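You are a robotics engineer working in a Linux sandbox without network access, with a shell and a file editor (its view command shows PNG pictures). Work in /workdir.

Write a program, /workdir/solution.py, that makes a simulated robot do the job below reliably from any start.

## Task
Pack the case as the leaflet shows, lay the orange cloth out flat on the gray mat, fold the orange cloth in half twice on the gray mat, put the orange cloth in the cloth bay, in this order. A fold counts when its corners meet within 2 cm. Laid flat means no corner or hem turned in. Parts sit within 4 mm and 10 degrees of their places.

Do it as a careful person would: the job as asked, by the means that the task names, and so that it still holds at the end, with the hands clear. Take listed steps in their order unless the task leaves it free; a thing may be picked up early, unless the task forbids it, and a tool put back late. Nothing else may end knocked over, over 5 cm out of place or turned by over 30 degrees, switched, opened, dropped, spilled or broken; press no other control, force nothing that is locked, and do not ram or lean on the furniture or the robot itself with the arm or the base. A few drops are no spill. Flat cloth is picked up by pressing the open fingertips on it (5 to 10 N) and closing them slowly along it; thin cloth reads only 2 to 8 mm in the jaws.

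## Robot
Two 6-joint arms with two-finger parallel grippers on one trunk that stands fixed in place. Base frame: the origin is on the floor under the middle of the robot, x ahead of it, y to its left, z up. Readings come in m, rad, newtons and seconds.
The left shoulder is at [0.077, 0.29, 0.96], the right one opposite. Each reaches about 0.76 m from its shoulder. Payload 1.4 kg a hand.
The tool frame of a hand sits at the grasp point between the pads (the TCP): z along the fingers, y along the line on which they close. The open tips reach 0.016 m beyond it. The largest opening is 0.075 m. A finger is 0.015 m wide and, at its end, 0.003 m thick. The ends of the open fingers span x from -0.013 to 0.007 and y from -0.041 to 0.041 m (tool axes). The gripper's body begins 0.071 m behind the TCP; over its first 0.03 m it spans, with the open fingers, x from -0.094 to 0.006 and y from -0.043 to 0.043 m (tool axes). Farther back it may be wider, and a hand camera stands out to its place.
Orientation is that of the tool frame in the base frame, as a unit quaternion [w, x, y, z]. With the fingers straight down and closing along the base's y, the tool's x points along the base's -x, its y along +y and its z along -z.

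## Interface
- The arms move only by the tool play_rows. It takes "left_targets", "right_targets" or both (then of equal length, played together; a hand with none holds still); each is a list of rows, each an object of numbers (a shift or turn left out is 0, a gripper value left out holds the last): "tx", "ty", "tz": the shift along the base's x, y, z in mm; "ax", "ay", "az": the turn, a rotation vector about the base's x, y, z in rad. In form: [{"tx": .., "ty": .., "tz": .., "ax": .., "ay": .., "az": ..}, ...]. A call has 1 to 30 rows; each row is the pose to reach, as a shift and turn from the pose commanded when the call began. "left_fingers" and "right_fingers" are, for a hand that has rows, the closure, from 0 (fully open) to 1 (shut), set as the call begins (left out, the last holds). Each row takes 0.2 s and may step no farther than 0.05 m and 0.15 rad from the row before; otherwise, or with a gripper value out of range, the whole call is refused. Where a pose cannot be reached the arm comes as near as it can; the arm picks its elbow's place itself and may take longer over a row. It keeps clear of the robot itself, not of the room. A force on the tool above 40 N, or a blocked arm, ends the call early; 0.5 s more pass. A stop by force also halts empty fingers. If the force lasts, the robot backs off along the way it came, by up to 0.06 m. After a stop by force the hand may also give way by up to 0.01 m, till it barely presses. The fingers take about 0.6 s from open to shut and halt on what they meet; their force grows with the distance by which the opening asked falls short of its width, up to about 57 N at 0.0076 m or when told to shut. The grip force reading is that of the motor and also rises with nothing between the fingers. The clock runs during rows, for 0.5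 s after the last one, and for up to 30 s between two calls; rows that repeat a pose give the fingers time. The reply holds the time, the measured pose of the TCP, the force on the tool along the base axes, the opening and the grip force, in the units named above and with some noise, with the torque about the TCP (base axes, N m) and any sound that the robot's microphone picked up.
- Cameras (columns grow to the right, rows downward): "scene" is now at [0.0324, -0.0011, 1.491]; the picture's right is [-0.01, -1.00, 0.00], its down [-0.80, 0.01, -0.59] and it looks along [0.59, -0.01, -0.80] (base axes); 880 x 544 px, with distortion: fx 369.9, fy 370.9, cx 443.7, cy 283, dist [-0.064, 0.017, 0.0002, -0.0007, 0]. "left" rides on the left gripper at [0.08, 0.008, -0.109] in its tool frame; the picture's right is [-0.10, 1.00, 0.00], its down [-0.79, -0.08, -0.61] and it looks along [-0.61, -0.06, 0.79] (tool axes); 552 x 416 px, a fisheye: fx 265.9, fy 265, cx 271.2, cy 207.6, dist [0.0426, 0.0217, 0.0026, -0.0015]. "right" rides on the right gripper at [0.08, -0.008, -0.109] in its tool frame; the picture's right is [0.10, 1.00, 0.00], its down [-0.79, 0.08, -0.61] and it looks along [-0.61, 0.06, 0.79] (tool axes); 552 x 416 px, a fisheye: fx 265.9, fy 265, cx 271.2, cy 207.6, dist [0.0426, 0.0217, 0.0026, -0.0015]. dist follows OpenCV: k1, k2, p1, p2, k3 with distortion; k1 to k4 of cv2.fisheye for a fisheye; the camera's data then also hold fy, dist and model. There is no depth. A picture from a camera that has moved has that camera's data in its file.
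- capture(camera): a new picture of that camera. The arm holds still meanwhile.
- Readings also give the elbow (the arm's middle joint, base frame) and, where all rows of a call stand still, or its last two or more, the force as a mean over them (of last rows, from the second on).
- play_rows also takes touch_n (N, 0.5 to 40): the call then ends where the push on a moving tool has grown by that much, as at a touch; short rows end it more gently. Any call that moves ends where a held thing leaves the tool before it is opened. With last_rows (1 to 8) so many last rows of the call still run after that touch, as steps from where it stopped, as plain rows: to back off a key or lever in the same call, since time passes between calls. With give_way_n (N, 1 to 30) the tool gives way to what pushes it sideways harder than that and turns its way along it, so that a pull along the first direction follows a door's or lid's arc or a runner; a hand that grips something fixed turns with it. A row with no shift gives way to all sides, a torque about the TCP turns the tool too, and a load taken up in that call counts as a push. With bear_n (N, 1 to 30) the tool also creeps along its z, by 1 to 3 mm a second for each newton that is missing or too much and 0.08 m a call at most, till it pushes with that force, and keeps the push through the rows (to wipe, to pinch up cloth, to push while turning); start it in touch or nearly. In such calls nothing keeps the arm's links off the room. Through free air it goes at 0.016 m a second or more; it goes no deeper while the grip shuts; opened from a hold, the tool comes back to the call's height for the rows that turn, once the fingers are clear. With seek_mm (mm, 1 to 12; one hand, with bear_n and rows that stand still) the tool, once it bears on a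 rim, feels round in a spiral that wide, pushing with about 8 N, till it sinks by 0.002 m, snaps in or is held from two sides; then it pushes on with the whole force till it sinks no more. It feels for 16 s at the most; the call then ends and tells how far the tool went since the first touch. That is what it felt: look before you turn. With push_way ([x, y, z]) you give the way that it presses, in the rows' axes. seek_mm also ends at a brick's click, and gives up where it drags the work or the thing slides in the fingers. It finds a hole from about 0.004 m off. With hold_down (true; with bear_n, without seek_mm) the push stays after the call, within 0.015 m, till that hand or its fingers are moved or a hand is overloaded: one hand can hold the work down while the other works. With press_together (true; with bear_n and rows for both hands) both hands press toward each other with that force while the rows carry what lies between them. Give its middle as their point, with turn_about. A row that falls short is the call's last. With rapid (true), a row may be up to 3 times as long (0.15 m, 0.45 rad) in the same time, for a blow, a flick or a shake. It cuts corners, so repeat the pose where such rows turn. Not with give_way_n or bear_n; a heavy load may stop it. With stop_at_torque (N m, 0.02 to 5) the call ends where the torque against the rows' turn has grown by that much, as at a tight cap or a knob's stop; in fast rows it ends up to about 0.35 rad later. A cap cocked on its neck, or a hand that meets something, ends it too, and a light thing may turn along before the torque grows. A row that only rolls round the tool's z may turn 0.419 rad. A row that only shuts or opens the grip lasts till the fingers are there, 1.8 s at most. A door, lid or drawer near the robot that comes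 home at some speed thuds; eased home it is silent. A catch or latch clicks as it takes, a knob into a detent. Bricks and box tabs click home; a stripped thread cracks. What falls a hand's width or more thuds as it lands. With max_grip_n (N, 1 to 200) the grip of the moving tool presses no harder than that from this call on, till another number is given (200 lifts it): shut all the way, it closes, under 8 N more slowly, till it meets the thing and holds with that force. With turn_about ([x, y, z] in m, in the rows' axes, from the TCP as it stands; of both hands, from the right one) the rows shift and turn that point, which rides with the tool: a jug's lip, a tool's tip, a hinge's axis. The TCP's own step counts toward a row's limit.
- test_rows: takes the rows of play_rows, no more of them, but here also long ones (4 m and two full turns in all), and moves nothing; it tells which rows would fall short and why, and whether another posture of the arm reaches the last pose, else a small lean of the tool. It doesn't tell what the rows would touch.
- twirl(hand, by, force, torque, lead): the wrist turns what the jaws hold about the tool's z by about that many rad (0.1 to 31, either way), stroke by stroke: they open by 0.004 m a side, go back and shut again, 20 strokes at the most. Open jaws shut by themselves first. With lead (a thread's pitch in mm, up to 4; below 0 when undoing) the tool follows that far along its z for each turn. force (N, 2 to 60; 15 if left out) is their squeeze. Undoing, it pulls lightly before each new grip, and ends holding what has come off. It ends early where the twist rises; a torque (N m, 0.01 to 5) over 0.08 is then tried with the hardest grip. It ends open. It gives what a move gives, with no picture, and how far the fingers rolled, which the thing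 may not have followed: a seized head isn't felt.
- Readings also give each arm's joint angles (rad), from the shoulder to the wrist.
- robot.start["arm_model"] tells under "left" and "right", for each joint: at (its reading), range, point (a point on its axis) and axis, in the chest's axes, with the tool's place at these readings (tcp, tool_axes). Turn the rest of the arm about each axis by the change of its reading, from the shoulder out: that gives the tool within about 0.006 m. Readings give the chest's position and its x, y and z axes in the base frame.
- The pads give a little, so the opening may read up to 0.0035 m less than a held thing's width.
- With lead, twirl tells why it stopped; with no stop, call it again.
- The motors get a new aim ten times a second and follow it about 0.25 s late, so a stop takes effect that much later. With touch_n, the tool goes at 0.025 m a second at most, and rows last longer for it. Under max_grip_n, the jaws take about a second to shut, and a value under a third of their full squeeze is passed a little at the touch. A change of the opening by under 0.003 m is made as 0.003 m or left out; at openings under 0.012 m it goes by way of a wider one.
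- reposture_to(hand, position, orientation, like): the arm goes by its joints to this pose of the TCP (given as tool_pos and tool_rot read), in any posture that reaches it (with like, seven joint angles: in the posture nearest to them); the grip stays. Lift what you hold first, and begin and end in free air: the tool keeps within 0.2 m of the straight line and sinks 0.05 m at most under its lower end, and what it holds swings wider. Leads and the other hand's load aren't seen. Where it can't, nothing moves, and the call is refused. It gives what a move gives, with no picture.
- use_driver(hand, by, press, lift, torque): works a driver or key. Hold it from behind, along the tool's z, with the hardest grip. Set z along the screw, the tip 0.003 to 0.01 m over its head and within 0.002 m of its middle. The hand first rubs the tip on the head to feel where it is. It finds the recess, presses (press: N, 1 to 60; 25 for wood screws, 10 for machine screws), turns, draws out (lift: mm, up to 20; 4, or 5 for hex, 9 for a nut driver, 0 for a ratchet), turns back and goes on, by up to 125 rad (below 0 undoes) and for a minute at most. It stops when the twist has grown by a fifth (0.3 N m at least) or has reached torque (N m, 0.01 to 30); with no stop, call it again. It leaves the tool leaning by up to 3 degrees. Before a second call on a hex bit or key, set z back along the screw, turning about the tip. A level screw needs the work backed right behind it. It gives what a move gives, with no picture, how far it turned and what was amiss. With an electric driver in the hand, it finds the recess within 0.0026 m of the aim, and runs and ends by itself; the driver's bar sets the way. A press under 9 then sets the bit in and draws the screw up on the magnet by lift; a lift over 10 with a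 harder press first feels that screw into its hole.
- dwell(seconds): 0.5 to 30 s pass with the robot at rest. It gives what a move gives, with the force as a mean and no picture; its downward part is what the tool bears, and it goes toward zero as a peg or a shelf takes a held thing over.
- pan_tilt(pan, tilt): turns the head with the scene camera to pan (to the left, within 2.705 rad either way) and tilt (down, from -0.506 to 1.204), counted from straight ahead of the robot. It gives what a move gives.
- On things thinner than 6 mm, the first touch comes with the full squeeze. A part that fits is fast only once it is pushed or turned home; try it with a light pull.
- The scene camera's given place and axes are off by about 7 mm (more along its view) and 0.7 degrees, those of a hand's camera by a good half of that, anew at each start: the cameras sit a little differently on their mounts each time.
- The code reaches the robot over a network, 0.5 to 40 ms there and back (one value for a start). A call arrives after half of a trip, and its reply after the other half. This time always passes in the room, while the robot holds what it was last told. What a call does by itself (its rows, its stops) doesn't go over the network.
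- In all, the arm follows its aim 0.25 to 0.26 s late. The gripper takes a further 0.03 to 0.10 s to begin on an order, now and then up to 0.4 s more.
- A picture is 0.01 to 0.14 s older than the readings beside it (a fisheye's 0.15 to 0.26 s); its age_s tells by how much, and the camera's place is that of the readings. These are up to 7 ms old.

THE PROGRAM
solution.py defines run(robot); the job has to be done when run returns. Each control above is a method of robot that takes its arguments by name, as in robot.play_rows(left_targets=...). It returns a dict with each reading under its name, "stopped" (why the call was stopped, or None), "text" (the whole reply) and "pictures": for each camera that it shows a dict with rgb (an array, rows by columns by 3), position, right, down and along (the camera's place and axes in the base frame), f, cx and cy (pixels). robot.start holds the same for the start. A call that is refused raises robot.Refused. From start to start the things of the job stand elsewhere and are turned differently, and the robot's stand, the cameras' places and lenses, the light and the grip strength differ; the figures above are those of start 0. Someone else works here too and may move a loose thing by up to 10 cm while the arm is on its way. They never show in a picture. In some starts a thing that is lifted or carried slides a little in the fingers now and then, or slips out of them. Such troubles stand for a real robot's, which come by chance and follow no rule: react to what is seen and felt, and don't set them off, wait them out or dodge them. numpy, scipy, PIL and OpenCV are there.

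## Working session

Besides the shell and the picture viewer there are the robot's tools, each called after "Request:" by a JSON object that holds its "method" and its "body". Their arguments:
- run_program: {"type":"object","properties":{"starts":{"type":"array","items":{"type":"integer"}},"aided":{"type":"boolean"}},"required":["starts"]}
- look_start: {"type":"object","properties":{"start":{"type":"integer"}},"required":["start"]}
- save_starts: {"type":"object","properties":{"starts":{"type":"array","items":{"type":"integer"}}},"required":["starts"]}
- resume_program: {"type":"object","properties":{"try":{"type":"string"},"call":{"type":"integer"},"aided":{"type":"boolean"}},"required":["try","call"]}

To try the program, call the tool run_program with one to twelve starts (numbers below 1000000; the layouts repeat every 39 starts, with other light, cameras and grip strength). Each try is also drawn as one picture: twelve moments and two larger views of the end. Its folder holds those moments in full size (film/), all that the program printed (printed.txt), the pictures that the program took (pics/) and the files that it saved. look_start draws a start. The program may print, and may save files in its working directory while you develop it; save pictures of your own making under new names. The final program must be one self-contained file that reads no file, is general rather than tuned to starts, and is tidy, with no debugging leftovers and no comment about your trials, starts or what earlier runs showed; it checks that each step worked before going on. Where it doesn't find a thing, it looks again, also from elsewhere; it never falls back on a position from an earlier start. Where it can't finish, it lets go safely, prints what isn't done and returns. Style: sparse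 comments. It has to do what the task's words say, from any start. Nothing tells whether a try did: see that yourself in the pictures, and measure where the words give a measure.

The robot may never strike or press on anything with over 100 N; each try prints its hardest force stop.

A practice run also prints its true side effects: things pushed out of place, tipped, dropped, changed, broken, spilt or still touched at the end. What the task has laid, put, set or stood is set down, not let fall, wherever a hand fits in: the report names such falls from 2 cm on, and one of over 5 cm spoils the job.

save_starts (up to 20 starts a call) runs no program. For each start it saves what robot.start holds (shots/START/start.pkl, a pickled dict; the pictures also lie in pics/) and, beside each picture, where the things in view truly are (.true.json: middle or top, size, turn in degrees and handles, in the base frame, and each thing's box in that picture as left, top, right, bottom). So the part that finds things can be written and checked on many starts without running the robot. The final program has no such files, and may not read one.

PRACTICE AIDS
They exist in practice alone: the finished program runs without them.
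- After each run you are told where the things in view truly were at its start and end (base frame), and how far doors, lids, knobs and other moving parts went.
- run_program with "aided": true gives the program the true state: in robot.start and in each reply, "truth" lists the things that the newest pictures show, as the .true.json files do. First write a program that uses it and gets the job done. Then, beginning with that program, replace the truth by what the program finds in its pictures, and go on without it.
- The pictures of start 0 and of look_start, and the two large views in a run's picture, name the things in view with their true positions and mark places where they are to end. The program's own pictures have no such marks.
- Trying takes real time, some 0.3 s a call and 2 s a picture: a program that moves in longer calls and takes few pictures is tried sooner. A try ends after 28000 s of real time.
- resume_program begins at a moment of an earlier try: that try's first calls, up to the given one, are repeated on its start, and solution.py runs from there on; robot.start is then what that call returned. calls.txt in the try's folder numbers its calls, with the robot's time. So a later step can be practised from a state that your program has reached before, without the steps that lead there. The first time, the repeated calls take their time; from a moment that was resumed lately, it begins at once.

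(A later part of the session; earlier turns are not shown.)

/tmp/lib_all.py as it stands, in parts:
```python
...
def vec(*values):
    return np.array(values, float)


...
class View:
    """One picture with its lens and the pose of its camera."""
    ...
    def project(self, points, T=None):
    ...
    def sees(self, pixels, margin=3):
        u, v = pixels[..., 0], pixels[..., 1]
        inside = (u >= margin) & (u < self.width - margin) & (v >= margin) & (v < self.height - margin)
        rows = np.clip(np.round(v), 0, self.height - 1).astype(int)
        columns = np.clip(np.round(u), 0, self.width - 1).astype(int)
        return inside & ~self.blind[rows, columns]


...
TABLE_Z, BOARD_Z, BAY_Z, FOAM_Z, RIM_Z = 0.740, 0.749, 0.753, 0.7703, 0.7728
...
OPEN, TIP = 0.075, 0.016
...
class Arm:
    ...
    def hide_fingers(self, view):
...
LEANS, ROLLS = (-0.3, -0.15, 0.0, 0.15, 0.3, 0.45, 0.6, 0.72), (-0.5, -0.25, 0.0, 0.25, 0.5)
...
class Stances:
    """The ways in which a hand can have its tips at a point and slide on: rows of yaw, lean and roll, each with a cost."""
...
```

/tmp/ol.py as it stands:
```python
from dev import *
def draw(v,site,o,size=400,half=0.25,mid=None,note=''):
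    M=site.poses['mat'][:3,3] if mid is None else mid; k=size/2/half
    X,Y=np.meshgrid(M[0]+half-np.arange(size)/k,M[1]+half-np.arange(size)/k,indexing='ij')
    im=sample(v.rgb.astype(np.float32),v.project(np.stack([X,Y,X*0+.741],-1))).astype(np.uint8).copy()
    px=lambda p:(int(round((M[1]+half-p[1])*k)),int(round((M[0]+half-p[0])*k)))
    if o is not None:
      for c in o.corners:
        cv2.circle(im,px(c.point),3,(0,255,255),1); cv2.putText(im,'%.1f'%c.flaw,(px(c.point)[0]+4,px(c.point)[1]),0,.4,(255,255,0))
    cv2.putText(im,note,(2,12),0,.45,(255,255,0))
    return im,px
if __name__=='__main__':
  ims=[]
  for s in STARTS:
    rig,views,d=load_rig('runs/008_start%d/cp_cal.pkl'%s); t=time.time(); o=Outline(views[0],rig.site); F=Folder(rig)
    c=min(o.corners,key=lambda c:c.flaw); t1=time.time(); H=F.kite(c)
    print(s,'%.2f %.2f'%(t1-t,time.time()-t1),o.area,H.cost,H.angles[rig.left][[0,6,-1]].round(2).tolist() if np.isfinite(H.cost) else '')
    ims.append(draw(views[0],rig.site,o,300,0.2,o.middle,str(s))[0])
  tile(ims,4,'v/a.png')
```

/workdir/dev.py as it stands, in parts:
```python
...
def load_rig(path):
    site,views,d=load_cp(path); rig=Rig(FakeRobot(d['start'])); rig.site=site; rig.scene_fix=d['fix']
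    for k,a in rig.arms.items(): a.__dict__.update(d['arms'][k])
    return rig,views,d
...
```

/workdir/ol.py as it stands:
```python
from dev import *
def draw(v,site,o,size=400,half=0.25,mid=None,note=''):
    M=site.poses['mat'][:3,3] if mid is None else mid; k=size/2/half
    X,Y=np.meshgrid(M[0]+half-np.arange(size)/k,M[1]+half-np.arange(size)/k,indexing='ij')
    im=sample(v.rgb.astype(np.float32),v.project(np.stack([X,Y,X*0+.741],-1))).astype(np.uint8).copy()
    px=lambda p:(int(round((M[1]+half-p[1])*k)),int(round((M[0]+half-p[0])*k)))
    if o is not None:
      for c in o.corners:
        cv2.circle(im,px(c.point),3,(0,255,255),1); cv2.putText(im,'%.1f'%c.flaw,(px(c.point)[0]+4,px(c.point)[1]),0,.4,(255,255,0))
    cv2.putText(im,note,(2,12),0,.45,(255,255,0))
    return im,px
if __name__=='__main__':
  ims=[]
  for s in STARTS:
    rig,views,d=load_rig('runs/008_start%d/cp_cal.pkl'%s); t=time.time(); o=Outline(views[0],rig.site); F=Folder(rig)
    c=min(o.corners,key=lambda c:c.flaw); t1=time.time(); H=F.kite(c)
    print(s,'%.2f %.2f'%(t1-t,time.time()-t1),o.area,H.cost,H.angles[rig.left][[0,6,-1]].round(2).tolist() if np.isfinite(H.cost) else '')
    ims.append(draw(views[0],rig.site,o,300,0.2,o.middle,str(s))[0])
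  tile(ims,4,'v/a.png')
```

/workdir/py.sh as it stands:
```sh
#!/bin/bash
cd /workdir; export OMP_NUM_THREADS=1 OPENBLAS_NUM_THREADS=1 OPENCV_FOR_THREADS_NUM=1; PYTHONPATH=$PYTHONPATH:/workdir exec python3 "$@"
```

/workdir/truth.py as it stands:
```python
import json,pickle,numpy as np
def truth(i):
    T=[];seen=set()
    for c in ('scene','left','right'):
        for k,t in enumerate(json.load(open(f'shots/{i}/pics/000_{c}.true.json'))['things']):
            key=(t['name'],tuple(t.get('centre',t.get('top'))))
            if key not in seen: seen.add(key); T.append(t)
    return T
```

```bash
cd /workdir; for s in 8 32; do echo == $s; grep -E " area|DO |BRUSH|BAD|checkpoint|SETB" runs/045_start$s/log.txt | cut -c1-190; done
```

```text
== 8
[6 14s] area 0.233 x(-26,-65 a141 f6.2) x(-2,-61 a113 f3.3) 2(21,-19 a92 f0.3) x(1,148 a98 f1.1) 0(-47,169 a71 f2.0) 3(-118,3 a94 f0.5) [132 209  53 180]
[8 14s] DO drag 3.7619 
[20 47s] area 0.273 x(-72,-166 a107 f1.7) 2(-23,-187 a90 f0.2) x(103,31 a60 f2.2) x(48,34 a159 f7.6) x(11,31 a120 f3.5) 1(-9,0 a124 f3.8) 3(-47,-43 a91 f0.9) 
[23 54s] DO lay 0.6489 
[50 95s] area 0.421 x(-113,47 a128 f2.4) x(98,-122 a81 f2.1) x(156,-50 a113 f1.8) 0(121,71 a80 f0.8) x(-57,83 a169 f12.0) 3(-117,80 a77 f1.9) [296  93 126 238]
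[52 95s] DO lay 5.4885 
[79 141s] area 0.678 2(65,-167 a166 f11.4) x(151,-190 a97 f1.7) x(200,-106 a122 f2.2) 0(154,78 a86 f1.4) x(129,72 a123 f5.3) 3(-69,13 a79 f1.1) 
[81 141s] DO lay 9.1124 
[106 187s] area 0.555 x(-58,-216 a126 f3.0) x(38,-184 a126 f2.6) x(51,-150 a174 f8.8) x(72,-11 a61 f4.3) 3(-136,57 a77 f1.6) 
[108 187s] DO drag 10.0488 
[120 218s] area 0.385 x(-153,-199 a128 f2.2) x(-19,-216 a88 f1.4) x(-21,-148 a172 f20.3) 3(-87,35 a74 f2.1) 
[123 224s] DO lay 6.6818 
[150 263s] area 0.848 x(10,-197 a134 f2.5) 0(174,-186 a75 f1.5) 3(176,62 a95 f0.7) 2(-79,55 a87 f0.4) [164 249 256 268]
[152 263s] DO lay 10.4172 
[175 309s] area 0.767 x(-126,-175 a133 f3.4) 0(47,-213 a111 f2.1) 3(104,11 a94 f0.6) 2(-130,81 a83 f1.7) [178 232 244 256]
[177 309s] DO lay 6.6398 
[201 352s] area 0.869 x(-50,-157 a132 f2.3) 0(167,-175 a97 f0.6) 3(184,78 a77 f1.0) 2(-48,105 a89 f0.6) x(-71,-130 a133 f2.4) [243 254 234 237]
[203 352s] DO lay 6.0864 
[226 394s] area 0.927 x(-126,-168 a140 f2.9) x(-107,-191 a125 f2.3) 0(127,-174 a89 f0.2) 3(115,80 a97 f1.1) 2(-136,74 a86 f1.0) [236 254 252 267]
[226 394s] BRUSH [-0.1256 -0.191 ] 0.0141 11.6707
[236 420s] area 0.935 x(-147,-182 a133 f2.5) x(-125,-206 a130 f2.3) 0(111,-194 a90 f0.3) 3(101,61 a97 f1.0) 2(-149,60 a86 f0.9) [237 256 250 268]
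[239 427s] DO lay 4.3637 OVER
[262 468s] area 0.618 x(-4,-180 a89 f0.4) x(162,-146 a120 f2.0) 2(145,95 a87 f0.5) x(-13,90 a88 f0.6) [170 243 158 271]
[262 468s] BRUSH [ 0.1578 -0.1622] 0.0083 0.4507
== 32
[6 15s] area 0.288 x(38,-78 a77 f1.4) 3(132,66 a91 f0.3) x(92,145 a73 f2.7) x(39,161 a131 f5.8) x(19,140 a158 f7.0) x(-11,54 a139 f3.0) 
[8 15s] DO lay 3.8561 
[34 59s] area 0.744 x(-63,-53 a94 f0.5) x(180,-57 a98 f1.3) 3(181,150 a80 f0.9) 0(-51,171 a84 f0.4) [243 207 234 225]
[36 59s] DO lay 2.6612 
[60 102s] area 0.735 x(-130,-114 a85 f1.1) 2(63,-91 a149 f6.5) x(116,-67 a103 f1.0) 3(101,128 a102 f1.0) 0(-121,130 a80 f1.3) [251 196 222 245]
[62 102s] DO lay 7.3989 
[85 145s] area 0.793 x(-69,-114 a81 f1.0) x(170,-77 a65 f3.7) 3(163,141 a93 f0.7) 0(-86,125 a91 f0.4) [243 218 250 240]
[87 145s] DO lay 5.1544 
[112 189s] area 0.770 x(-126,-107 a81 f0.8) x(107,-71 a77 f2.2) 3(111,146 a95 f0.9) 0(-124,136 a93 f0.4) [236 218 236 244]
[114 189s] DO lay 6.3296 
[138 232s] area 0.713 x(-43,-146 a77 f1.6) 2(165,-132 a71 f3.3) 3(190,92 a71 f1.5) 0(-41,99 a95 f0.4) [209 226 231 246]
[140 232s] DO lay 5.1400 
[163 276s] area 0.763 x(-128,-109 a78 f1.0) 2(95,-78 a117 f4.1) x(115,-66 a95 f1.6) 3(103,151 a91 f0.6) 0(-128,131 a103 f1.0) [247 218 233 240]
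[165 276s] DO lay 8.5900 
[188 313s] area 0.689 x(-128,-104 a77 f1.5) 2(81,-64 a94 f0.9) x(101,-36 a119 f1.8) 3(60,181 a89 f0.3) 0(-119,144 a102 f0.7) [239 221 184 248]
[190 313s] DO lay 4.4811 
[215 357s] area 0.342 x(-71,30 a58 f4.4) x(6,13 a93 f0.5) x(176,111 a99 f1.2) x(161,141 a126 f2.9) x(-18,191 a90 f0.4) 0(-53,134 a120 f3.1) [ 80 196 210 169]
[217 357s] DO lay 7.9529 
[244 404s] area 0.359 x(-121,-115 a53 f4.8) x(62,33 a115 f2.5) x(62,57 a94 f1.6) x(-120,118 a64 f2.5) 2(-142,65 a134 f4.6) 0(-143,-5 a153 f8.2) [236 202 126 113]
[246 404s] DO drag 11.2593 
[257 436s] area 0.308 x(-150,-99 a124 f2.5) x(-66,-192 a113 f1.8) x(-34,-182 a102 f1.2) x(-2,25 a81 f0.9) 0(-144,-6 a97 f2.6) [142 210 146  93]
[260 442s] DO lay 2.2106 
```

```bash
cd /workdir; cat sv.sh; NOC=1 ./py.sh osheet.py v/a.png 5 330 045_start32:6,34,60,85,112,138,163,188,215,244 045_start8:20,50,79,106,150,175,201,226,236,262
```

```text
#!/bin/bash
# sv.sh RUNNO cols size : top-down views at the surveys (area lines) of each start
a=""; for d in runs/$1_*; do c=$(grep -E "s\]  TRUE" $d/log.txt | sed 's/^\[\([0-9]*\) .*/\1/' | tail -${LAST:-99} | tr '\n' ',' | sed 's/,$//'); a="$a $(basename $d):$c"; done
rm -f v/a.png; ./py.sh osheet.py v/a.png $2 $3 $a 2>&1 | tail -3
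```

View /workdir/v/a.png

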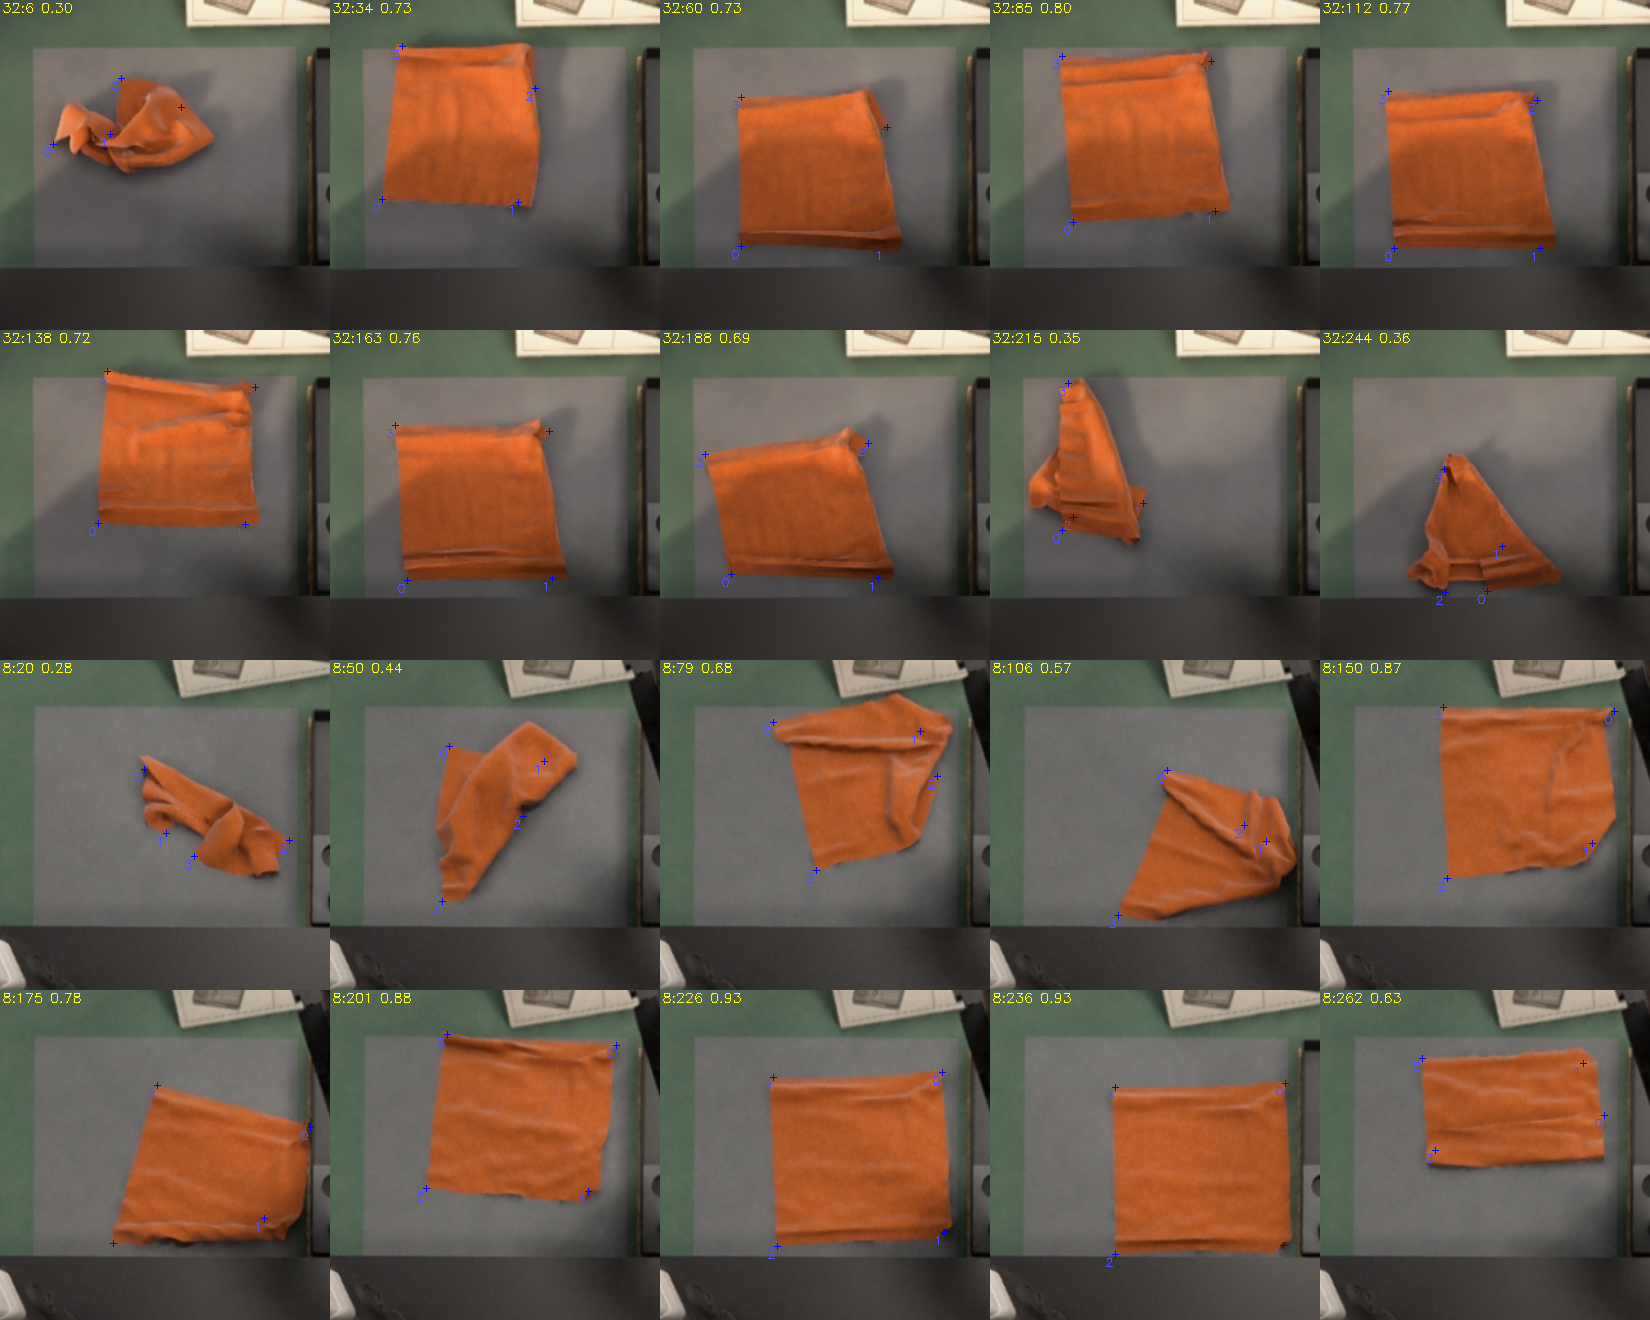

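```bash
cd /workdir; grep -E "pairs|lift|parallax|DO |stretch" runs/045_start32/log.txt | cut -c1-150 | head -48; echo; grep -E "pairs|lift|parallax|DO |stretch|shut" runs/045_start8/log.txt | cut -c1-150 | head -64
```

```text
[8 15s] parallax [6, 2, 25, 8, 25, 12]
[8 15s] pairs [(3.7, 0, 1), (6.3, 5, 1), (6.6, 1, 5), (7.7, 1, 3)]
[8 15s]   lift 1.4378
[8 15s] DO lay 3.8561 
[24 38s]    stretch 0.1811 behind 0.0113 0.0020 0.0024
[36 59s] parallax [12, 12, 12, 3]
[36 59s] pairs [(2.6, 3, 0), (3.7, 2, 3), (3.9, 0, 1), (6.4, 1, 2)]
[36 59s]   lift 0.5010
[36 59s] DO lay 2.6612 
[50 80s]    stretch 0.2310 behind 0.0133 0.0017 0.0024
[62 102s] parallax [12, 4, 6, 25, 12]
[62 102s] pairs [(4.7, 0, 2), (7.3, 2, 3), (7.4, 4, 0), (8.9, 3, 4)]
[62 102s]   lift inf
[62 102s]   lift 0.5204
[62 102s] DO lay 7.3989 
[75 124s]    stretch 0.1940 behind 0.0118 0.0020 0.0017
[87 145s] parallax [12, 12, 12, 12]
[87 145s] pairs [(4.8, 2, 3), (5.1, 3, 0), (8.7, 0, 1), (10.1, 1, 2)]
[87 145s]   lift 63.6315
[87 145s]   lift 0.4697
[87 145s] DO lay 5.1544 
[114 189s] parallax [12, 4, 12, 12]
[114 189s] pairs [(6.3, 1, 2), (6.3, 0, 1), (6.5, 2, 3), (8.4, 3, 0)]
[114 189s]   lift 0.3936
[114 189s]   lift inf
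[114 189s] DO lay 6.3296 
[128 212s]    stretch 0.2181 behind 0.0186 0.0020 0.0020
[140 232s] parallax [0, 12, 12, 2]
[140 232s] pairs [(3.9, 2, 3), (5.1, 3, 0), (10.0, 1, 2), (11.0, 0, 1)]
[140 232s]   lift inf
[140 232s]   lift 0.4137
[140 232s] DO lay 5.1400 
[165 276s] parallax [12, 2, 20, 12, 12]
[165 276s] pairs [(7.7, 0, 1), (7.7, 3, 4), (8.5, 4, 0), (9.1, 2, 3)]
[165 276s]   lift 11.2926
[165 276s]   lift inf
[165 276s]   lift 0.4467
[165 276s] DO lay 8.5900 
[190 313s] parallax [12, 1, 12, 1, 12]
[190 313s] pairs [(4.4, 1, 3), (6.7, 0, 2), (7.9, 4, 0), (8.2, 3, 4)]
[190 313s]   lift 0.3264
[190 313s] DO lay 4.4811 
[205 336s]    stretch 0.2199 behind 0.0041 0.0020 0.0003
[217 357s] parallax [12, 12, 12, 12, 6, 2]
[217 357s] pairs [(7.8, 4, 0), (8.0, 1, 2), (8.1, 2, 4), (8.3, 4, 1)]
[217 357s]   lift 1.0948
[217 357s] DO lay 7.9529 
[234 382s]    stretch 0.2176 behind 0.0107 0.0027 0.0020

[8 14s] parallax [3, 25, 1, 25, 12, 12]
[8 14s] pairs [(3.4, 5, 2), (3.9, 2, 4), (6.2, 4, 5), (6.5, 3, 5)]
[8 14s]   lift inf
[8 14s] DO drag 3.7619 
[23 54s] parallax [1, 1, 12, 12, 12, 12, 12]
[23 54s] pairs [(0.0, 6, 1), (2.1, 5, 1), (2.8, 4, 0), (2.8, 4, 1)]
[23 54s]   lift 6.2147
[23 54s] DO lay 0.6489 
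[31 68s]   shut left 0.0017 53.9000
[31 68s]   shut right 0.0018 7.0000
[32 68s] shut TRUE open 0.2700 top 0.7770 corners [[91, 16, 29], [-8, -2, 2], [-19, -191, 1], [-39, -50, 1]]
[39 76s]    stretch 0.1509 behind 0.0143 0.0017 0.0018
[52 95s] parallax [12, 12, 12, 12, 12, 12]
[52 95s] pairs [(5.4, 1, 3), (5.8, 3, 5), (6.9, 3, 0), (7.9, 2, 3)]
[52 95s]   lift 1.0858
[52 95s] DO lay 5.4885 
[60 110s]   shut left 0.0020 13.9000
[60 110s]   shut right 0.0027 7.9000
[61 110s] shut TRUE open 0.4300 top 0.7780 corners [[106, 73, 0], [98, -67, 0], [15, -43, 1], [-117, 75, 1]]
[81 141s] parallax [1, 25, 25, 12, 12, 12]
[81 141s] pairs [(6.7, 3, 5), (9.0, 5, 0), (11.0, 2, 3), (11.3, 4, 5)]
[81 141s]   lift 47.8726
[81 141s]   lift 0.7010
[81 141s] DO lay 9.1124 
[89 159s]   shut left 0.0020 15.8000
[89 159s]   shut right 0.0020 9.7000
[90 159s] shut TRUE open 0.6700 top 0.7700 corners [[147, 75, 1], [143, -143, 1], [82, -170, 1], [-56, 10, 0]]
[108 187s] parallax [25, 4, 25, 12, 12]
[108 187s] pairs [(9.6, 3, 4), (10.7, 4, 1), (11.3, 1, 3), (12.1, 1, 4)]
[108 187s]   lift inf
[108 187s] DO drag 10.0488 
[123 224s] parallax [12, 10, 0, 12]
[123 224s] pairs [(6.5, 2, 3), (7.0, 3, 0), (7.8, 1, 3), (10.3, 0, 1)]
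[123 224s]   lift 2.1440
[123 224s] DO lay 6.6818 
[131 237s]   shut left 0.0021 6.2000
[131 237s]   shut right 0.0020 8.8000
[132 237s] shut TRUE open 0.3900 top 0.7730 corners [[-25, -176, 17], [-57, -184, 0], [-58, -183, 1], [-95, 35, 1]]
[132 237s] shut MEET [ 1.7 37.1 37.3]
[140 245s]    stretch 0.2310 behind 0.0144 0.0021 0.0018
[152 263s] parallax [25, 25, 12, 12]
[152 263s] pairs [(5.9, 2, 3), (10.4, 3, 0), (11.3, 1, 2), (15.2, 0, 2)]
[152 263s]   lift inf
[152 263s]   lift 0.3072
[152 263s] DO lay 10.4172 
[160 283s]   shut left 0.0022 6.6000
[160 283s]   shut right 0.0069 38.2000
[161 283s] shut TRUE open 0.8500 top 0.7550 corners [[182, -193, 7], [-21, -163, 0], [-68, 56, 0], [168, 67, 1]]
[177 309s] parallax [12, 11, 12, 12]
[177 309s] pairs [(5.7, 2, 3), (6.6, 1, 2), (11.8, 0, 1), (12.2, 3, 0)]
[177 309s]   lift inf
[177 309s]   lift 0.4448
[177 309s] DO lay 6.6398 
[185 324s]   shut left 0.0022 8.0000
[185 324s]   shut right 0.0020 54.0000
[186 324s] shut TRUE open 0.7300 top 0.7650 corners [[37, -215, 20], [-93, -152, 1], [-134, 76, 1], [91, 15, 1]]
[203 352s] parallax [0, 25, 12, 12, 1]
[203 352s] pairs [(6.0, 3, 4), (6.5, 2, 3), (8.9, 3, 0), (10.3, 1, 2)]
[203 352s]   lift 0.3826
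[203 352s] DO lay 6.0864 
[211 367s]   shut left 0.0020 17.0000
[211 367s]   shut right 0.0020 7.4000
[212 367s] shut TRUE open 0.8500 top 0.7580 corners [[168, -183, 5], [-49, -138, 18], [-38, 100, 0], [186, 75, 1]]
[239 427s] parallax [12, 12, 12, 12, 12]
```

```bash
cd /workdir; cat rsheet.py | head -30; python3 rsheet.py runs/045_start32 v/a.png 4 400 35 36 86 87; python3 rsheet.py runs/045_start8 v/b.png 4 400 51 52 238 239; python3 -c "
from PIL import Image
a=Image.open('v/a.png');b=Image.open('v/b.png');c=Image.new('RGB',(a.width,a.height+b.height));c.paste(a,(0,0));c.paste(b,(0,a.height));c.save('v/a.png')"; grep -n "def from_above" -A22 src/*.py
```

```text
import sys,cv2,pickle,numpy as np
# rsheet.py run out cols size call[:x0,y0,x1,y1] ...   (call numbers as in log.txt, from rec.pkl; env OFF = first call of a resumed run)
import os
run,out,cols,size=sys.argv[1],sys.argv[2],int(sys.argv[3]),int(sys.argv[4]); off=int(os.environ.get('OFF',0))
start,rec=pickle.load(open(run+'/rec.pkl','rb')); ims=[]; crop=None
args=sys.argv[5:]
if args and args[0]=='all': args=[str(i+1+off)+(args[1] if len(args)>1 else '') for i,r in enumerate(rec) if r[0]=='capture']
for n in args:
    if ':' in n: n,c=n.split(':'); crop=list(map(int,c.split(','))) if c else None
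    im=list(rec[int(n)-1-off][2]['pictures'].values())[0]['rgb'][...,::-1]
    if crop: im=im[crop[1]:crop[3],crop[0]:crop[2]]
    h=size*3//4; s=min(size/im.shape[1],h/im.shape[0]); im=cv2.resize(np.ascontiguousarray(im),None,fx=s,fy=s,interpolation=cv2.INTER_AREA if s<1 else cv2.INTER_CUBIC)
    o=np.zeros((h,size,3),np.uint8); o[:im.shape[0],:im.shape[1]]=im[:h,:size]; cv2.putText(o,n,(3,14),0,.5,(0,255,255),1); ims.append(o)
while len(ims)%cols: ims.append(ims[0]*0)
cv2.imwrite(out,np.vstack([np.hstack(ims[i:i+cols]) for i in range(0,len(ims),cols)]))
src/b_edges.py:150:def from_above(view, image, z, xs, ys):
src/b_edges.py-151-    """The image redrawn on a level plane, and which of those points the view sees."""
src/b_edges.py-152-    X, Y = np.meshgrid(xs, ys, indexing="ij")
src/b_edges.py-153-    pixels = view.project(np.stack([X, Y, np.full_like(X, z)], -1))
src/b_edges.py-154-    return sample(image, pixels), view.sees(pixels)
src/b_edges.py-155-
src/b_edges.py-156-
src/b_edges.py-157-def find_flat(view, edges):
src/b_edges.py-158-    """The place and turn on the table at which a flat body's edges fit best."""
src/b_edges.py-159-    step, pad = 0.004, 75
src/b_edges.py-160-    xs, ys = np.arange(-0.15, 1.05, step), np.arange(-0.95, 0.95, step)
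src/b_edges.py-161-    image, seen = from_above(view, view.tones(1.5), np.median(edges[:, 2]), xs, ys)
src/b_edges.py-162-    along_y, along_x = (s * seen[..., None] for s in slopes(cv2.GaussianBlur(image, (0, 0), 0.8)))
src/b_edges.py-163-    best = (-np.inf, None)
src/b_edges.py-164-    for yaw in np.arange(-0.6, 0.61, 0.04):
src/b_edges.py-165-        score, maps = 0.0, {}
src/b_edges.py-166-        for edge in placed(edges[::3], pose(np.zeros(3), rot_z(yaw))):
src/b_edges.py-167-            angle = round(np.arctan2(edge[7], edge[6]) / 0.4) * 0.4
src/b_edges.py-168-            key = (angle, *edge[9:12])
src/b_edges.py-169-            if key not in maps:
src/b_edges.py-170-                slope = along_x * np.float32(np.cos(angle)) + along_y * np.float32(np.sin(angle))
src/b_edges.py-171-                maps[key] = np.tanh(slope @ edge[9:12].astype(np.float32) / 0.05)
src/b_edges.py-172-            i, j = np.round(edge[:2] / step).astype(int) + pad
```

View /workdir/v/a.png

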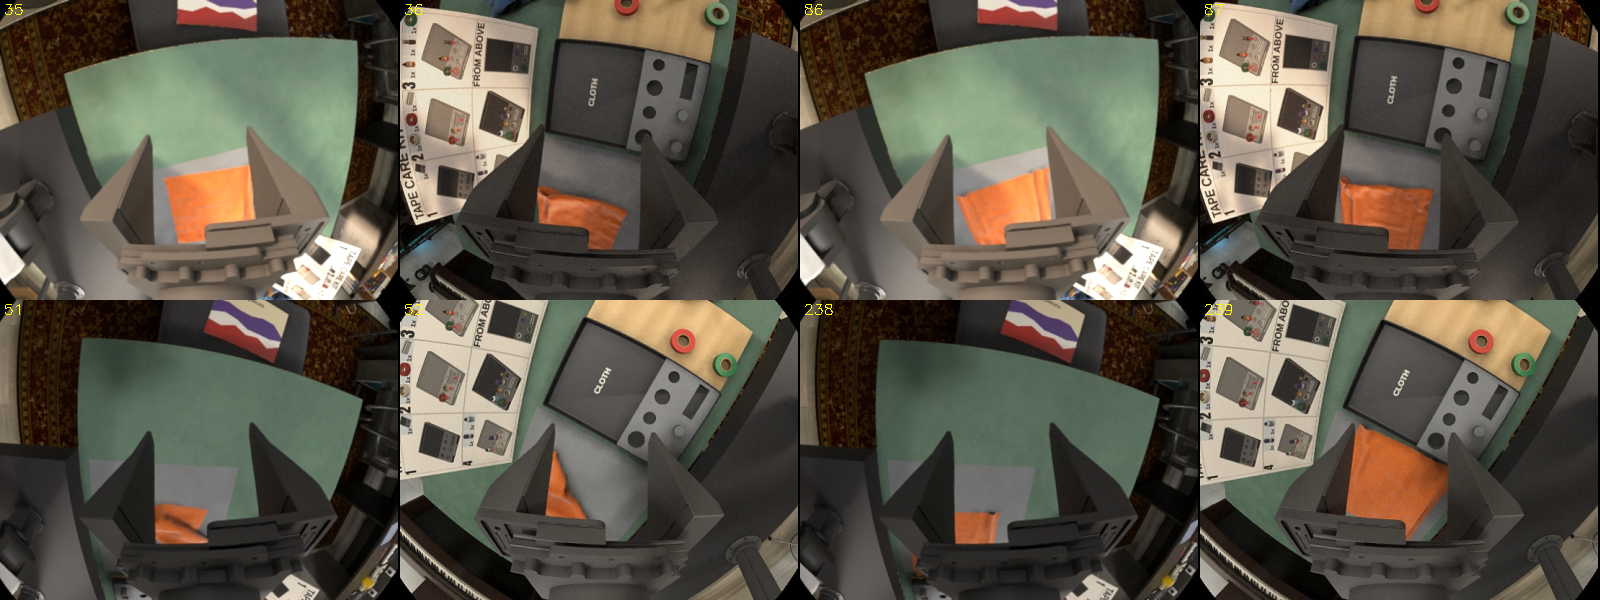

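```bash
cd /workdir; cat dev.py | head -40; sed -n '/^class View/,/^class /p' src/a_geom.py src/b_edges.py | head -90; head -30 /tmp/t4.py
```

```text
import sys,glob,pickle,time,os
src=''.join(open(f).read() for f in sorted(glob.glob('/workdir/src/[a-y]_*.py')))
open('/tmp/lib_all.py','w').write(src)
exec(compile(src,'/tmp/lib_all.py','exec'))
np.set_printoptions(precision=4,suppress=True,linewidth=200)
from truth import truth
def unpack_views(ds):
    out=[]
    for d in ds:
        v=View.__new__(View); v.__dict__.update(d); v._tones={}; v.shades=None; out.append(v)
    return out
def load_cp(path):
    n,d=pickle.load(open(path,'rb'))
    site=Site.__new__(Site); site.__dict__.update(d['site'])
    return site,unpack_views(d['extra'].get('views',[])),d
def tile(ims,cols,out):
    h=max(i.shape[0] for i in ims); w=max(i.shape[1] for i in ims)
    ims=[cv2.copyMakeBorder(i,0,h-i.shape[0],0,w-i.shape[1],0) for i in ims]
    while len(ims)%cols: ims.append(ims[0]*0)
    cv2.imwrite(out,np.vstack([np.hstack(ims[i:i+cols]) for i in range(0,len(ims),cols)])[...,::-1])
TRUE_NAMES={'head cleaner bottle':'cleaner bottle'}
def true_parts(s,site,T=None):
    T=T or truth(s%39); C=site.poses['case']; off=-vec(*[t for t in truth(s%39) if t['name']=='tape care case'][0]['centre'][:2],0)
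    out={}
    for t in T:
        n=TRUE_NAMES.get(t['name'],t['name'])
        if n=='leader roll': n='red leader roll' if 'red leader roll' not in out else 'green leader roll'
        if n in SHAPES and n not in out: out[n]=(apply(C,t['centre']+off),np.radians(t['yaw'])+rotvec(C[:3,:3])[2],t['tilt'])
    return out
STARTS=(0,1,4,7,8,11,14,19,25,32,33,35)
def log(*a):
    if os.environ.get('L'): print(*a)
class FakeRobot:
    Refused=RuntimeError
    def __init__(s,start): s.start=start
def load_rig(path):
    site,views,d=load_cp(path); rig=Rig(FakeRobot(d['start'])); rig.site=site; rig.scene_fix=d['fix']
    for k,a in rig.arms.items(): a.__dict__.update(d['arms'][k])
    return rig,views,d
PICS=0
class View:
    """One picture with its lens and the pose of its camera."""

    def __init__(self, picture):
        self.rgb = np.ascontiguousarray(picture["rgb"], np.uint8)
        self.height, self.width = self.rgb.shape[:2]
        self.focal = vec(picture["f"], picture.get("fy", picture["f"]))
        self.centre = vec(picture["cx"], picture["cy"])
        self.dist = np.r_[np.asarray(picture.get("dist", []), float), np.zeros(5)]
        self.fisheye = picture.get("model") == "fisheye"
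        u, _, vt = np.linalg.svd(np.array([picture[k] for k in ("right", "down", "along")], float).T)
        self.told = pose(picture["position"], u @ vt)
        self.T = self.told.copy()
        self.blind = np.zeros((self.height, self.width), bool)
        if self.fisheye:
            rows, columns = np.ogrid[:self.height, :self.width]
            self.blind = np.hypot(columns - self.centre[0], rows - self.centre[1]) > 1.13 * self.focal[0]
        self._tones, self.shades = {}, None

    @property
    def eye(self):
        return self.T[:3, 3]

    def _distort(self, xy):
        k1, k2, p1, p2, k3 = self.dist[:5]
        x, y = xy[..., 0], xy[..., 1]
        r2 = np.minimum(x * x + y * y, 4.0)
        gain = 1 + r2 * (k1 + r2 * (k2 + r2 * k3))
        return np.stack([x * gain + 2 * p1 * x * y + p2 * (r2 + 2 * x * x),
                         y * gain + 2 * p2 * x * y + p1 * (r2 + 2 * y * y)], -1)

    def _bend(self, angle):
        k, a2 = self.dist, angle * angle
        return 1 + a2 * (k[0] + a2 * (k[1] + a2 * (k[2] + a2 * k[3])))

    def project(self, points, T=None):
        T = self.T if T is None else T
        p = (np.asarray(points, float) - T[:3, 3]) @ T[:3, :3]
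        if self.fisheye:
            r = np.hypot(p[..., 0], p[..., 1]) + 1e-12
            angle = np.minimum(np.arctan2(r, p[..., 2]), 1.7)
            xy = p[..., :2] * (angle * self._bend(angle) / r)[..., None]
        else:
            xy = self._distort(p[..., :2] / np.maximum(p[..., 2:], 1e-3))
        return xy * self.focal + self.centre

    def rays(self, pixels):
        seen = (np.asarray(pixels, float) - self.centre) / self.focal
        if self.fisheye:
            r = np.linalg.norm(seen, axis=-1) + 1e-12
            angle = r.copy()
            for _ in range(8):
                angle = r / self._bend(angle)
            d = np.concatenate([seen * (np.sin(angle) / r)[..., None], np.cos(angle)[..., None]], -1)
        else:
            xy = seen.copy()
            for _ in range(10):
                xy += seen - self._distort(xy)
            d = unit(np.concatenate([xy, np.ones_like(xy[..., :1])], -1))
        return d @ self.T[:3, :3].T

    def on_plane(self, pixels, z):
        d = self.rays(pixels)
        return self.eye + d * ((z - self.eye[2]) / np.minimum(d[..., 2], -1e-6))[..., None]

    def tones(self, blur):
        """Brightness and the red and green shares of it."""
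        if blur not in self._tones:
            smooth = cv2.GaussianBlur(self.rgb.astype(np.float32), (0, 0), blur) + 8
            total = smooth.sum(2)
            self._tones[blur] = np.dstack([total / 3, smooth[..., 0] / total, smooth[..., 1] / total])
        return self._tones[blur]

    def cover(self, points, margin=4):
        """Marks what lies behind the convex body with these corners as not seen."""
        mask = np.zeros(self.blind.shape, np.uint8)
        hull = cv2.convexHull(np.clip(self.project(points), -2000, 3000).astype(np.int32))
        cv2.fillConvexPoly(mask, hull, 1)
        cv2.polylines(mask, [hull], True, 1, 2 * margin + 1)
        self.blind = self.blind | (mask > 0)

    def sees(self, pixels, margin=3):
        u, v = pixels[..., 0], pixels[..., 1]
        inside = (u >= margin) & (u < self.width - margin) & (v >= margin) & (v < self.height - margin)
        rows = np.clip(np.round(v), 0, self.height - 1).astype(int)
        columns = np.clip(np.round(u), 0, self.width - 1).astype(int)
        return inside & ~self.blind[rows, columns]


def sample(image, pixels):
from dev import *
from types import SimpleNamespace as NS
def quad_of(pts):
    pts=np.array(pts); m=pts.mean(0)
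    return [NS(point=p,inward=unit(unit(pts[k-1]-p)+unit(pts[(k+1)%4]-p))) for k,p in enumerate(pts)]
mats=[(0.345,-0.01),(0.345,0.04),(0.345,0.14),(0.345,0.19),(0.395,0.09),(0.395,0.14),(0.395,0.19),(0.445,0.09),(0.445,0.14)]
for s in (7,):
  for mx,my in mats:
    rig,views,d=load_rig('runs/032_start%d/cp_smooth.pkl'%s); M=rig.site.poses['mat']; sh=vec(mx,my,0)-M[:3,3]*(1,1,0)
    for k in rig.site.poses: rig.site.poses[k]=shifted(rig.site.poses[k],sh)
    P=Packer(rig); bodies=[p.body(P.goal(p))[::3] for p in P.parts]
    H=Hands(rig,bodies); S=Spreader(H); F=Folder(H); out=[]
    mid=(S.bounds[0]+S.bounds[1])/2
    q=mid+SQUARE; t=time.time(); h=F.halving(quad_of(q))
    x=h.routes[rig.left][-1][0]-0.021-0.015; y=(h.routes[rig.left][-1][1]+h.routes[rig.right][-1][1])/2
    out='%.3f %.2f h %.1f x %.3f y %.3f'%(mx,my,h.cost,x,y)
    for dy in (-0.015,0.015):
        q[:,0]=[x,x+SIDE/2,x+SIDE/2,x]; q[:,1]=y+dy+SQUARE[:,1]
        f=F.quartering(quad_of(q)); a=f.arms[0]
        q[:2,1]=y+dy
        st=F.stowing(quad_of(q))
        out+=' | q %.1f %s s %.1f %s'%(f.cost,f.angles[a][0].round(2)[:2] if f.feasible else '',st.cost,[st.angles[a][0].round(2).tolist() for a in st.arms] if st.feasible else '')
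    print(out)
```

```bash
cd /workdir; sed -n '/^class Rig/,$p' src/c_arm.py
```

```text
class Rig:
    """The robot, moved and seen in the frame of the workplace."""

    ROW_KEYS = ("tx", "ty", "tz", "ax", "ay", "az")

    def __init__(self, robot):
        self.robot = robot
        self.arms = {name: Arm(name, robot.start) for name in HANDS}
        self.left, self.right = self.arms["left"], self.arms["right"]
        self.site, self.reply, self.scene_fix = None, robot.start, np.eye(4)

    def _take(self, reply):
        self.reply = reply
        for arm in self.arms.values():
            arm.take(reply)
        return reply

    def _rows(self, arm, poses):
        return [dict(zip(self.ROW_KEYS, map(float, gap(arm.command, T) * (1e3, 1e3, 1e3, 1, 1, 1)))) for T in poses]

    @staticmethod
    def _commands(arm, path, pace):
        """Poses to command for a path of joint angles, each joint led by what its friction holds it back."""
        poses, last, way = [], arm.command, arm.way
        for before, q in zip([arm.aimed] + path, path):
            way = np.clip(way + (q - before) / 0.0015, -1, 1)
            T = arm.chain.forward(q + arm.lag * way)[0]
            step = gap(last, T)
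            last = nudged(last, step / max(1.0, norm(step[:3]) / 0.049 / pace, norm(step[3:]) / 0.148 / pace))
            poses.append(last)
        return poses, way

    def play(self, paths, opening=None, free=True, **options):
        """Plays paths of joint angles, {arm: [q, ...]}; returns why it stopped, or None."""
        count = max(len(path) for path in paths.values())
        for first in range(0, count, 30):
            call, plans = dict(options), {}
            for arm, path in paths.items():
                path = (list(path) + [path[-1]] * count)[first:min(first + 30, count)]
                plans[arm] = (arm.command, path[-1], *self._commands(arm, path, 3 if options.get("rapid") else 1))
                call[arm.name + "_targets"] = self._rows(arm, plans[arm][2])
                width = opening.get(arm) if isinstance(opening, dict) else opening
                if width is not None:
                    call[arm.name + "_fingers"] = float(np.clip(1 - width / OPEN, 0, 1))
            reply = self._take(self.robot.play_rows(**call))
            stopped = reply["stopped"] or ("as far as the arm can" in reply["text"] and "the arm fell short") or None
            for arm, (began, goal, poses, way) in plans.items():
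                if stopped:
                    arm.rest_at(arm.read if "measured" in stopped else self._command_at_stop(arm, [began] + poses))
                else:
                    arm.command, arm.aimed, arm.way = poses[-1], goal, way
                    if free:
                        self._trim(arm, goal)
            if stopped:
                return stopped
        return None

    @staticmethod
    def _command_at_stop(arm, poses):
        line = np.array([T[:3, 3] for T in poses])
        nearest = poses[int(np.argmin(np.linalg.norm(line - arm.read[:3, 3], axis=1)))]
        way = unit(line[-1] - line[0])
        return shifted(nearest, way * (way @ (arm.read[:3, 3] - nearest[:3, 3])))

    @staticmethod
    def _trim(arm, goal):
        """Puts a part of the last miss down to a commanded pose that is not where it was thought to be."""
        miss = gap(arm.chain.forward(goal)[0], arm.read)
        arm.command = nudged(arm.command, miss * (0.8 if norm(miss[:3]) > 0.006 else 0.25))

    @staticmethod
    def counts(marks, step):
        """Rows needed between the poses, each a step (or 3.5 times that in rad) long."""
        ways = [gap(a, b) for a, b in zip(marks, marks[1:])]
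        return [int(np.ceil(max(norm(way[:3]) / step, norm(way[3:]) / min(3.5 * step + 0.02, 0.12), 1e-6)))
                for way in ways]

    def line(self, arm, poses, step=0.03, start=None, counts=None):
        """Joint angles along straight lines through the poses."""
        path, q = [], arm.aimed if start is None else start
        marks = [arm.true_at(q)] + list(poses)
        for now, T, count in zip(marks, poses, self.counts(marks, step) if counts is None else counts):
            for k in range(count):
                q, margin = arm.joints_for(nudged(now, gap(now, T) * (k + 1) / count), q)
                if margin < -0.03:
                    raise Unfinished("a pose is out of the %s arm's reach" % arm.name)
                path.append(q)
        return path

    def lines(self, routes, step=0.03, rest=0):
        """Paths that take the arms through their poses, {arm: [T, ...]}, in step with each other."""
        counts = np.max([self.counts([arm.true_at(arm.aimed)] + poses, step) for arm, poses in routes.items()], 0)
        paths = {arm: self.line(arm, poses, counts=counts) for arm, poses in routes.items()}
        return {arm: path + path[-1:] * rest for arm, path in paths.items()}

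    def swing(self, arm, T, step=0.04, start=None):
        """Joint angles along an easy arc to the pose."""
        q = arm.aimed if start is None else start
        goal, margin = arm.joints_for(T)
        if margin < -0.03:
            raise Unfinished("a pose is out of the %s arm's reach" % arm.name)
        marks = [arm.chain.forward(q + (goal - q) * s)[0] for s in np.linspace(0, 1, 7)]
        ways = np.array([gap(a, b) for a, b in zip(marks, marks[1:])])
        cost = np.maximum(np.linalg.norm(ways[:, :3], axis=1) / step, np.linalg.norm(ways[:, 3:], axis=1) / (3 * step))
        count = int(np.ceil(6 * cost.max() + 1e-6))
        return [q + (goal - q) * s for s in np.r_[np.arange(1, count), count - 0.3, count] / count]

    def move(self, arm, poses, step=0.03, opening=None, rest=0, **options):
        path = self.line(arm, poses, step)
        return self.play({arm: path + path[-1:] * rest}, opening, **options)

    def go(self, goals, opening=None, step=0.04):
        return self.play({arm: (path := self.swing(arm, T, step)) + path[-1:] for arm, T in goals.items()}, opening)

    def hold(self, arms, opening=None, rows=1, **options):
        """Stands still, so that the fingers can act."""
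        call = dict(options)
        for arm in arms:
            call[arm.name + "_targets"] = [{"tx": 0.0}] * rows
            if opening is not None:
                call[arm.name + "_fingers"] = float(np.clip(1 - opening / OPEN, 0, 1))
        return self._take(self.robot.play_rows(**call))

    def line_up(self, arm, T, tolerance, tries=4):
        """Comes down onto a pose by the same short way each time, aiming off by what it missed the time before."""
        aim, aside = T, 0.002 * unit(np.cross(UP, T[:3, 3] - arm.base))
        for _ in range(tries):
            top = shifted(aim, aside + 0.007 * UP)
            stopped = self.move(arm, [top, top, shifted(aim, 0.004 * UP), aim], 0.02, rest=1, free=False)
            miss = gap(arm.T, T)
            log('   line up', miss * 1000)  # DEV
            if stopped or norm(miss[:3] * (1, 1, 0.4)) < tolerance:
                break
            aim = nudged(aim, miss * (0.85 if norm(miss[:3]) > 0.0025 else 0.4))
        return stopped

    def reachable(self, arm, path):
        """Whether the robot itself finds these joint angles in reach and clear of its own body."""
        picks = [path[i] for i in np.unique(np.linspace(0, len(path) - 1, 30).astype(int))]
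        rows = self._rows(arm, [arm.chain.forward(q)[0] for q in picks])
        try:
            return "short" not in self.robot.test_rows(**{arm.name + "_targets": rows})["text"]
        except self.robot.Refused:
            return False

    def snapshot(self, arm):
        view = View(self.robot.capture(camera=arm.name)["pictures"][arm.name])
        arm.set_reading(view.told @ inverse(arm.told_mount), arm.q)
        view.q, view.heading, view.opening = arm.q, arm.heading, arm.width
        return view

    def look(self, arm, covers=(), pressing=False):
        """A picture from the arm's camera. The fixtures in it refine what is known of the arm, unless a load bends it."""
        return self.register(arm, self.snapshot(arm), covers, pressing)

    def register(self, arm, view, covers=(), pressing=False):
        view.T = arm.T @ arm.mount
        arm.hide_fingers(view)
        open_view = view.blind
        for body in covers:
            view.cover(body)
        cov = 2 * arm.doubt() + (spread(0.003, 0.012) if pressing else spread(0.0007, 0.003))
        vague = np.sqrt(np.trace(cov[3:, 3:])) > 0.014
        fit = self.site.locate(view, arm.at, cov, search=vague)
        if not fit.good and not vague:
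            fit = self.site.locate(view, arm.at, 9 * cov, search=True)
        if fit.good and not pressing:
            arm.learn(view.T @ inverse(arm.mount), fit.information / 2)
            view.T = arm.T @ arm.mount
        view.tool, view.blind, view.located = view.T @ inverse(arm.mount), open_view, fit.good
        return view

    def scene(self):
        view = View(self.robot.capture(camera="scene")["pictures"]["scene"])
        view.T = view.told @ self.scene_fix
        if self.site is None:
            self.site = Site(view)
        else:
            self.site.locate(view, apply(self.site.poses["case"], TABLE_Z * UP), spread(0.003, 0.004))
        self.scene_fix = inverse(view.told) @ view.T
        return view

    def face(self, point):
        """Turns the head to a point."""
        way = point - View(self.robot.start["pictures"]["scene"]).eye
        tilt = np.arctan2(-way[2], np.hypot(way[0], way[1]))
        self._take(self.robot.pan_tilt(pan=float(np.arctan2(way[1], way[0])), tilt=float(min(tilt, 1.2))))

    def park(self, arms, opening=None):
        """Swings the arms out to the sides, out of the scene camera's way."""
        self.go({arm: pose(arm.base * (1, 1, 0) + (0.05, 0.27 * arm.side, 0.96), facing_down(1.4 * arm.side))
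                 for arm in arms}, opening)

    def hover(self, arm, point, yaw=0.0, lean=0.0):
        """The most upright pose in reach at a point; yaw and lean count from the arm's own direction."""
        bearing = np.arctan2(*(point - arm.base)[1::-1])
        for extra in np.arange(0.0, 1.0, 0.1):
            T = pose(point, rot_z(bearing) @ rot([0, -lean - extra, 0]) @ facing_down(yaw))
            if arm.ease(T) > 0.06:
                break
        return T

    def calibrate(self):
        """Finds the fixtures, then learns each arm's errors from pictures of them. Returns all the views."""
        self.go({arm: shifted(arm.T, (0, 0, max(0.0, 0.97 - arm.at[2]))) for arm in self.arms.values()}, OPEN)
        self.park(self.arms.values())
        for point in ((0.36, -0.14), (0.4, 0.0), (0.33, -0.25), (0.3, -0.1)):
            self.face(vec(*point, TABLE_Z))
            self.site = None
            overview = self.scene()
            if self.site.found:
                break
        else:
            raise Unfinished("the case and the mat were not found")
        case, mat = self.site.poses["case"], self.site.poses["mat"]
        tours = {
            self.right: [(case, (-0.03, -0.03, 0.93), 0.0, 0.075), (case, (-0.05, 0.02, 0.88), 0.9, 0.05),
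                         (case, (0.06, -0.21, 0.95), 0.5, 0.075), (case, (-0.02, -0.25, 0.95), -0.9, 0.04),
                         (case, (-0.04, -0.26, 0.96), 1.2, 0.075)],
            self.left: [(mat, (-0.03, -0.17, 0.95), -0.5, 0.075), (mat, (-0.02, -0.1, 0.9), 0.3, 0.04),
                        (mat, (0.02, 0.0, 0.96), 0.0, 0.06), (mat, (-0.04, 0.1, 0.92), -1.0, 0.075)]}
        views = {}
        for arm, tour in tours.items():
            views[arm] = []
            for frame, point, yaw, opening in tour:
                self.go({arm: self.hover(arm, apply(frame, point), yaw)}, opening)
                views[arm].append(self.snapshot(arm))
            self.park([arm], OPEN)
        for arm in tours:
            if not arm.fit_mount(views[arm]):
                raise Unfinished("the %s hand's fingers were not made out" % arm.name)
        for final in (False, True):
            for arm in tours:
                arm.forget()
                for view in views[arm]:
                    arm.recall(view)
                    self.register(arm, view)
                arm.take(self.reply)
            located = [overview] + [view for arm in tours for view in views[arm] if view.located]
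            for _ in range(0 if final else 3):
                self.site.adjust(located)
        self.scene_fix = inverse(overview.told) @ overview.T
        if any(sum(view.located for view in views[arm]) < 2 for arm in tours):
            raise Unfinished("the hands' cameras did not find the case and the mat")
        return [overview] + views[self.right]
```

```bash
cd /workdir; cat > /tmp/sb.py <<'E'
from dev import *
mats=[(0.345,-0.01),(0.345,0.19),(0.395,0.09),(0.445,0.09),(0.445,0.19),(0.445,-0.01)]
rig,views,d=load_rig('runs/045_start7/cp_flat.pkl')
for mx,my in mats:
  mat=vec(mx,my,TABLE_Z); g=np.mgrid[-0.17:0.171:0.02,-0.17:0.171:0.02,0:1].reshape(3,-1).T+mat
  for arm in (rig.left,rig.right):
    out=''
    for want in (-0.3,0.3,0.45,0.6):
        grid = np.array(list(itertools.product((-0.9, -0.6, -0.3, 0, 0.3, 0.6, 0.9), LEANS, ROLLS)))
        cost = np.sum(((grid - (0, want, 0)) / (0.6, 0.2, 0.7)) ** 2, 1)
        p=Stances(arm, vec(min(mat[0], 0.38), mat[1] + 0.02 + 0.32 * arm.side, 1.01), grid - (arm.side * np.pi / 2, 0, 0), cost)
        T=p.T[0]; v=View(d['start']['pictures'][arm.name]); arm.T0=T
        v.T=T@arm.mount; 
        vv=View(d['start']['pictures'][arm.name]); vv.T=arm.T@arm.mount; arm.width=OPEN; arm.hide_fingers(vv); v.blind=vv.blind
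        out+=' | %s c%.1f see %.2f'%((p.angles[0]+(arm.side*np.pi/2,0,0)).round(2),p.cost[0],v.sees(v.project(g)).mean())
    print(mx,my,arm.name[0],out)
E
./py.sh /tmp/sb.py
```

```text
  File "/tmp/sb.py", line 14, in <module>
    vv=View(d['start']['pictures'][arm.name]); vv.T=arm.T@arm.mount; arm.width=OPEN; arm.hide_fingers(vv); v.blind=vv.blind
                                                                                     ~~~~~~~~~~~~~~~~^^^^
  File "/tmp/lib_all.py", line 666, in hide_fingers
    T, width = view.T @ inverse(self.mount), view.opening
                                             ^^^^^^^^^^^^
AttributeError: 'View' object has no attribute 'opening'
```

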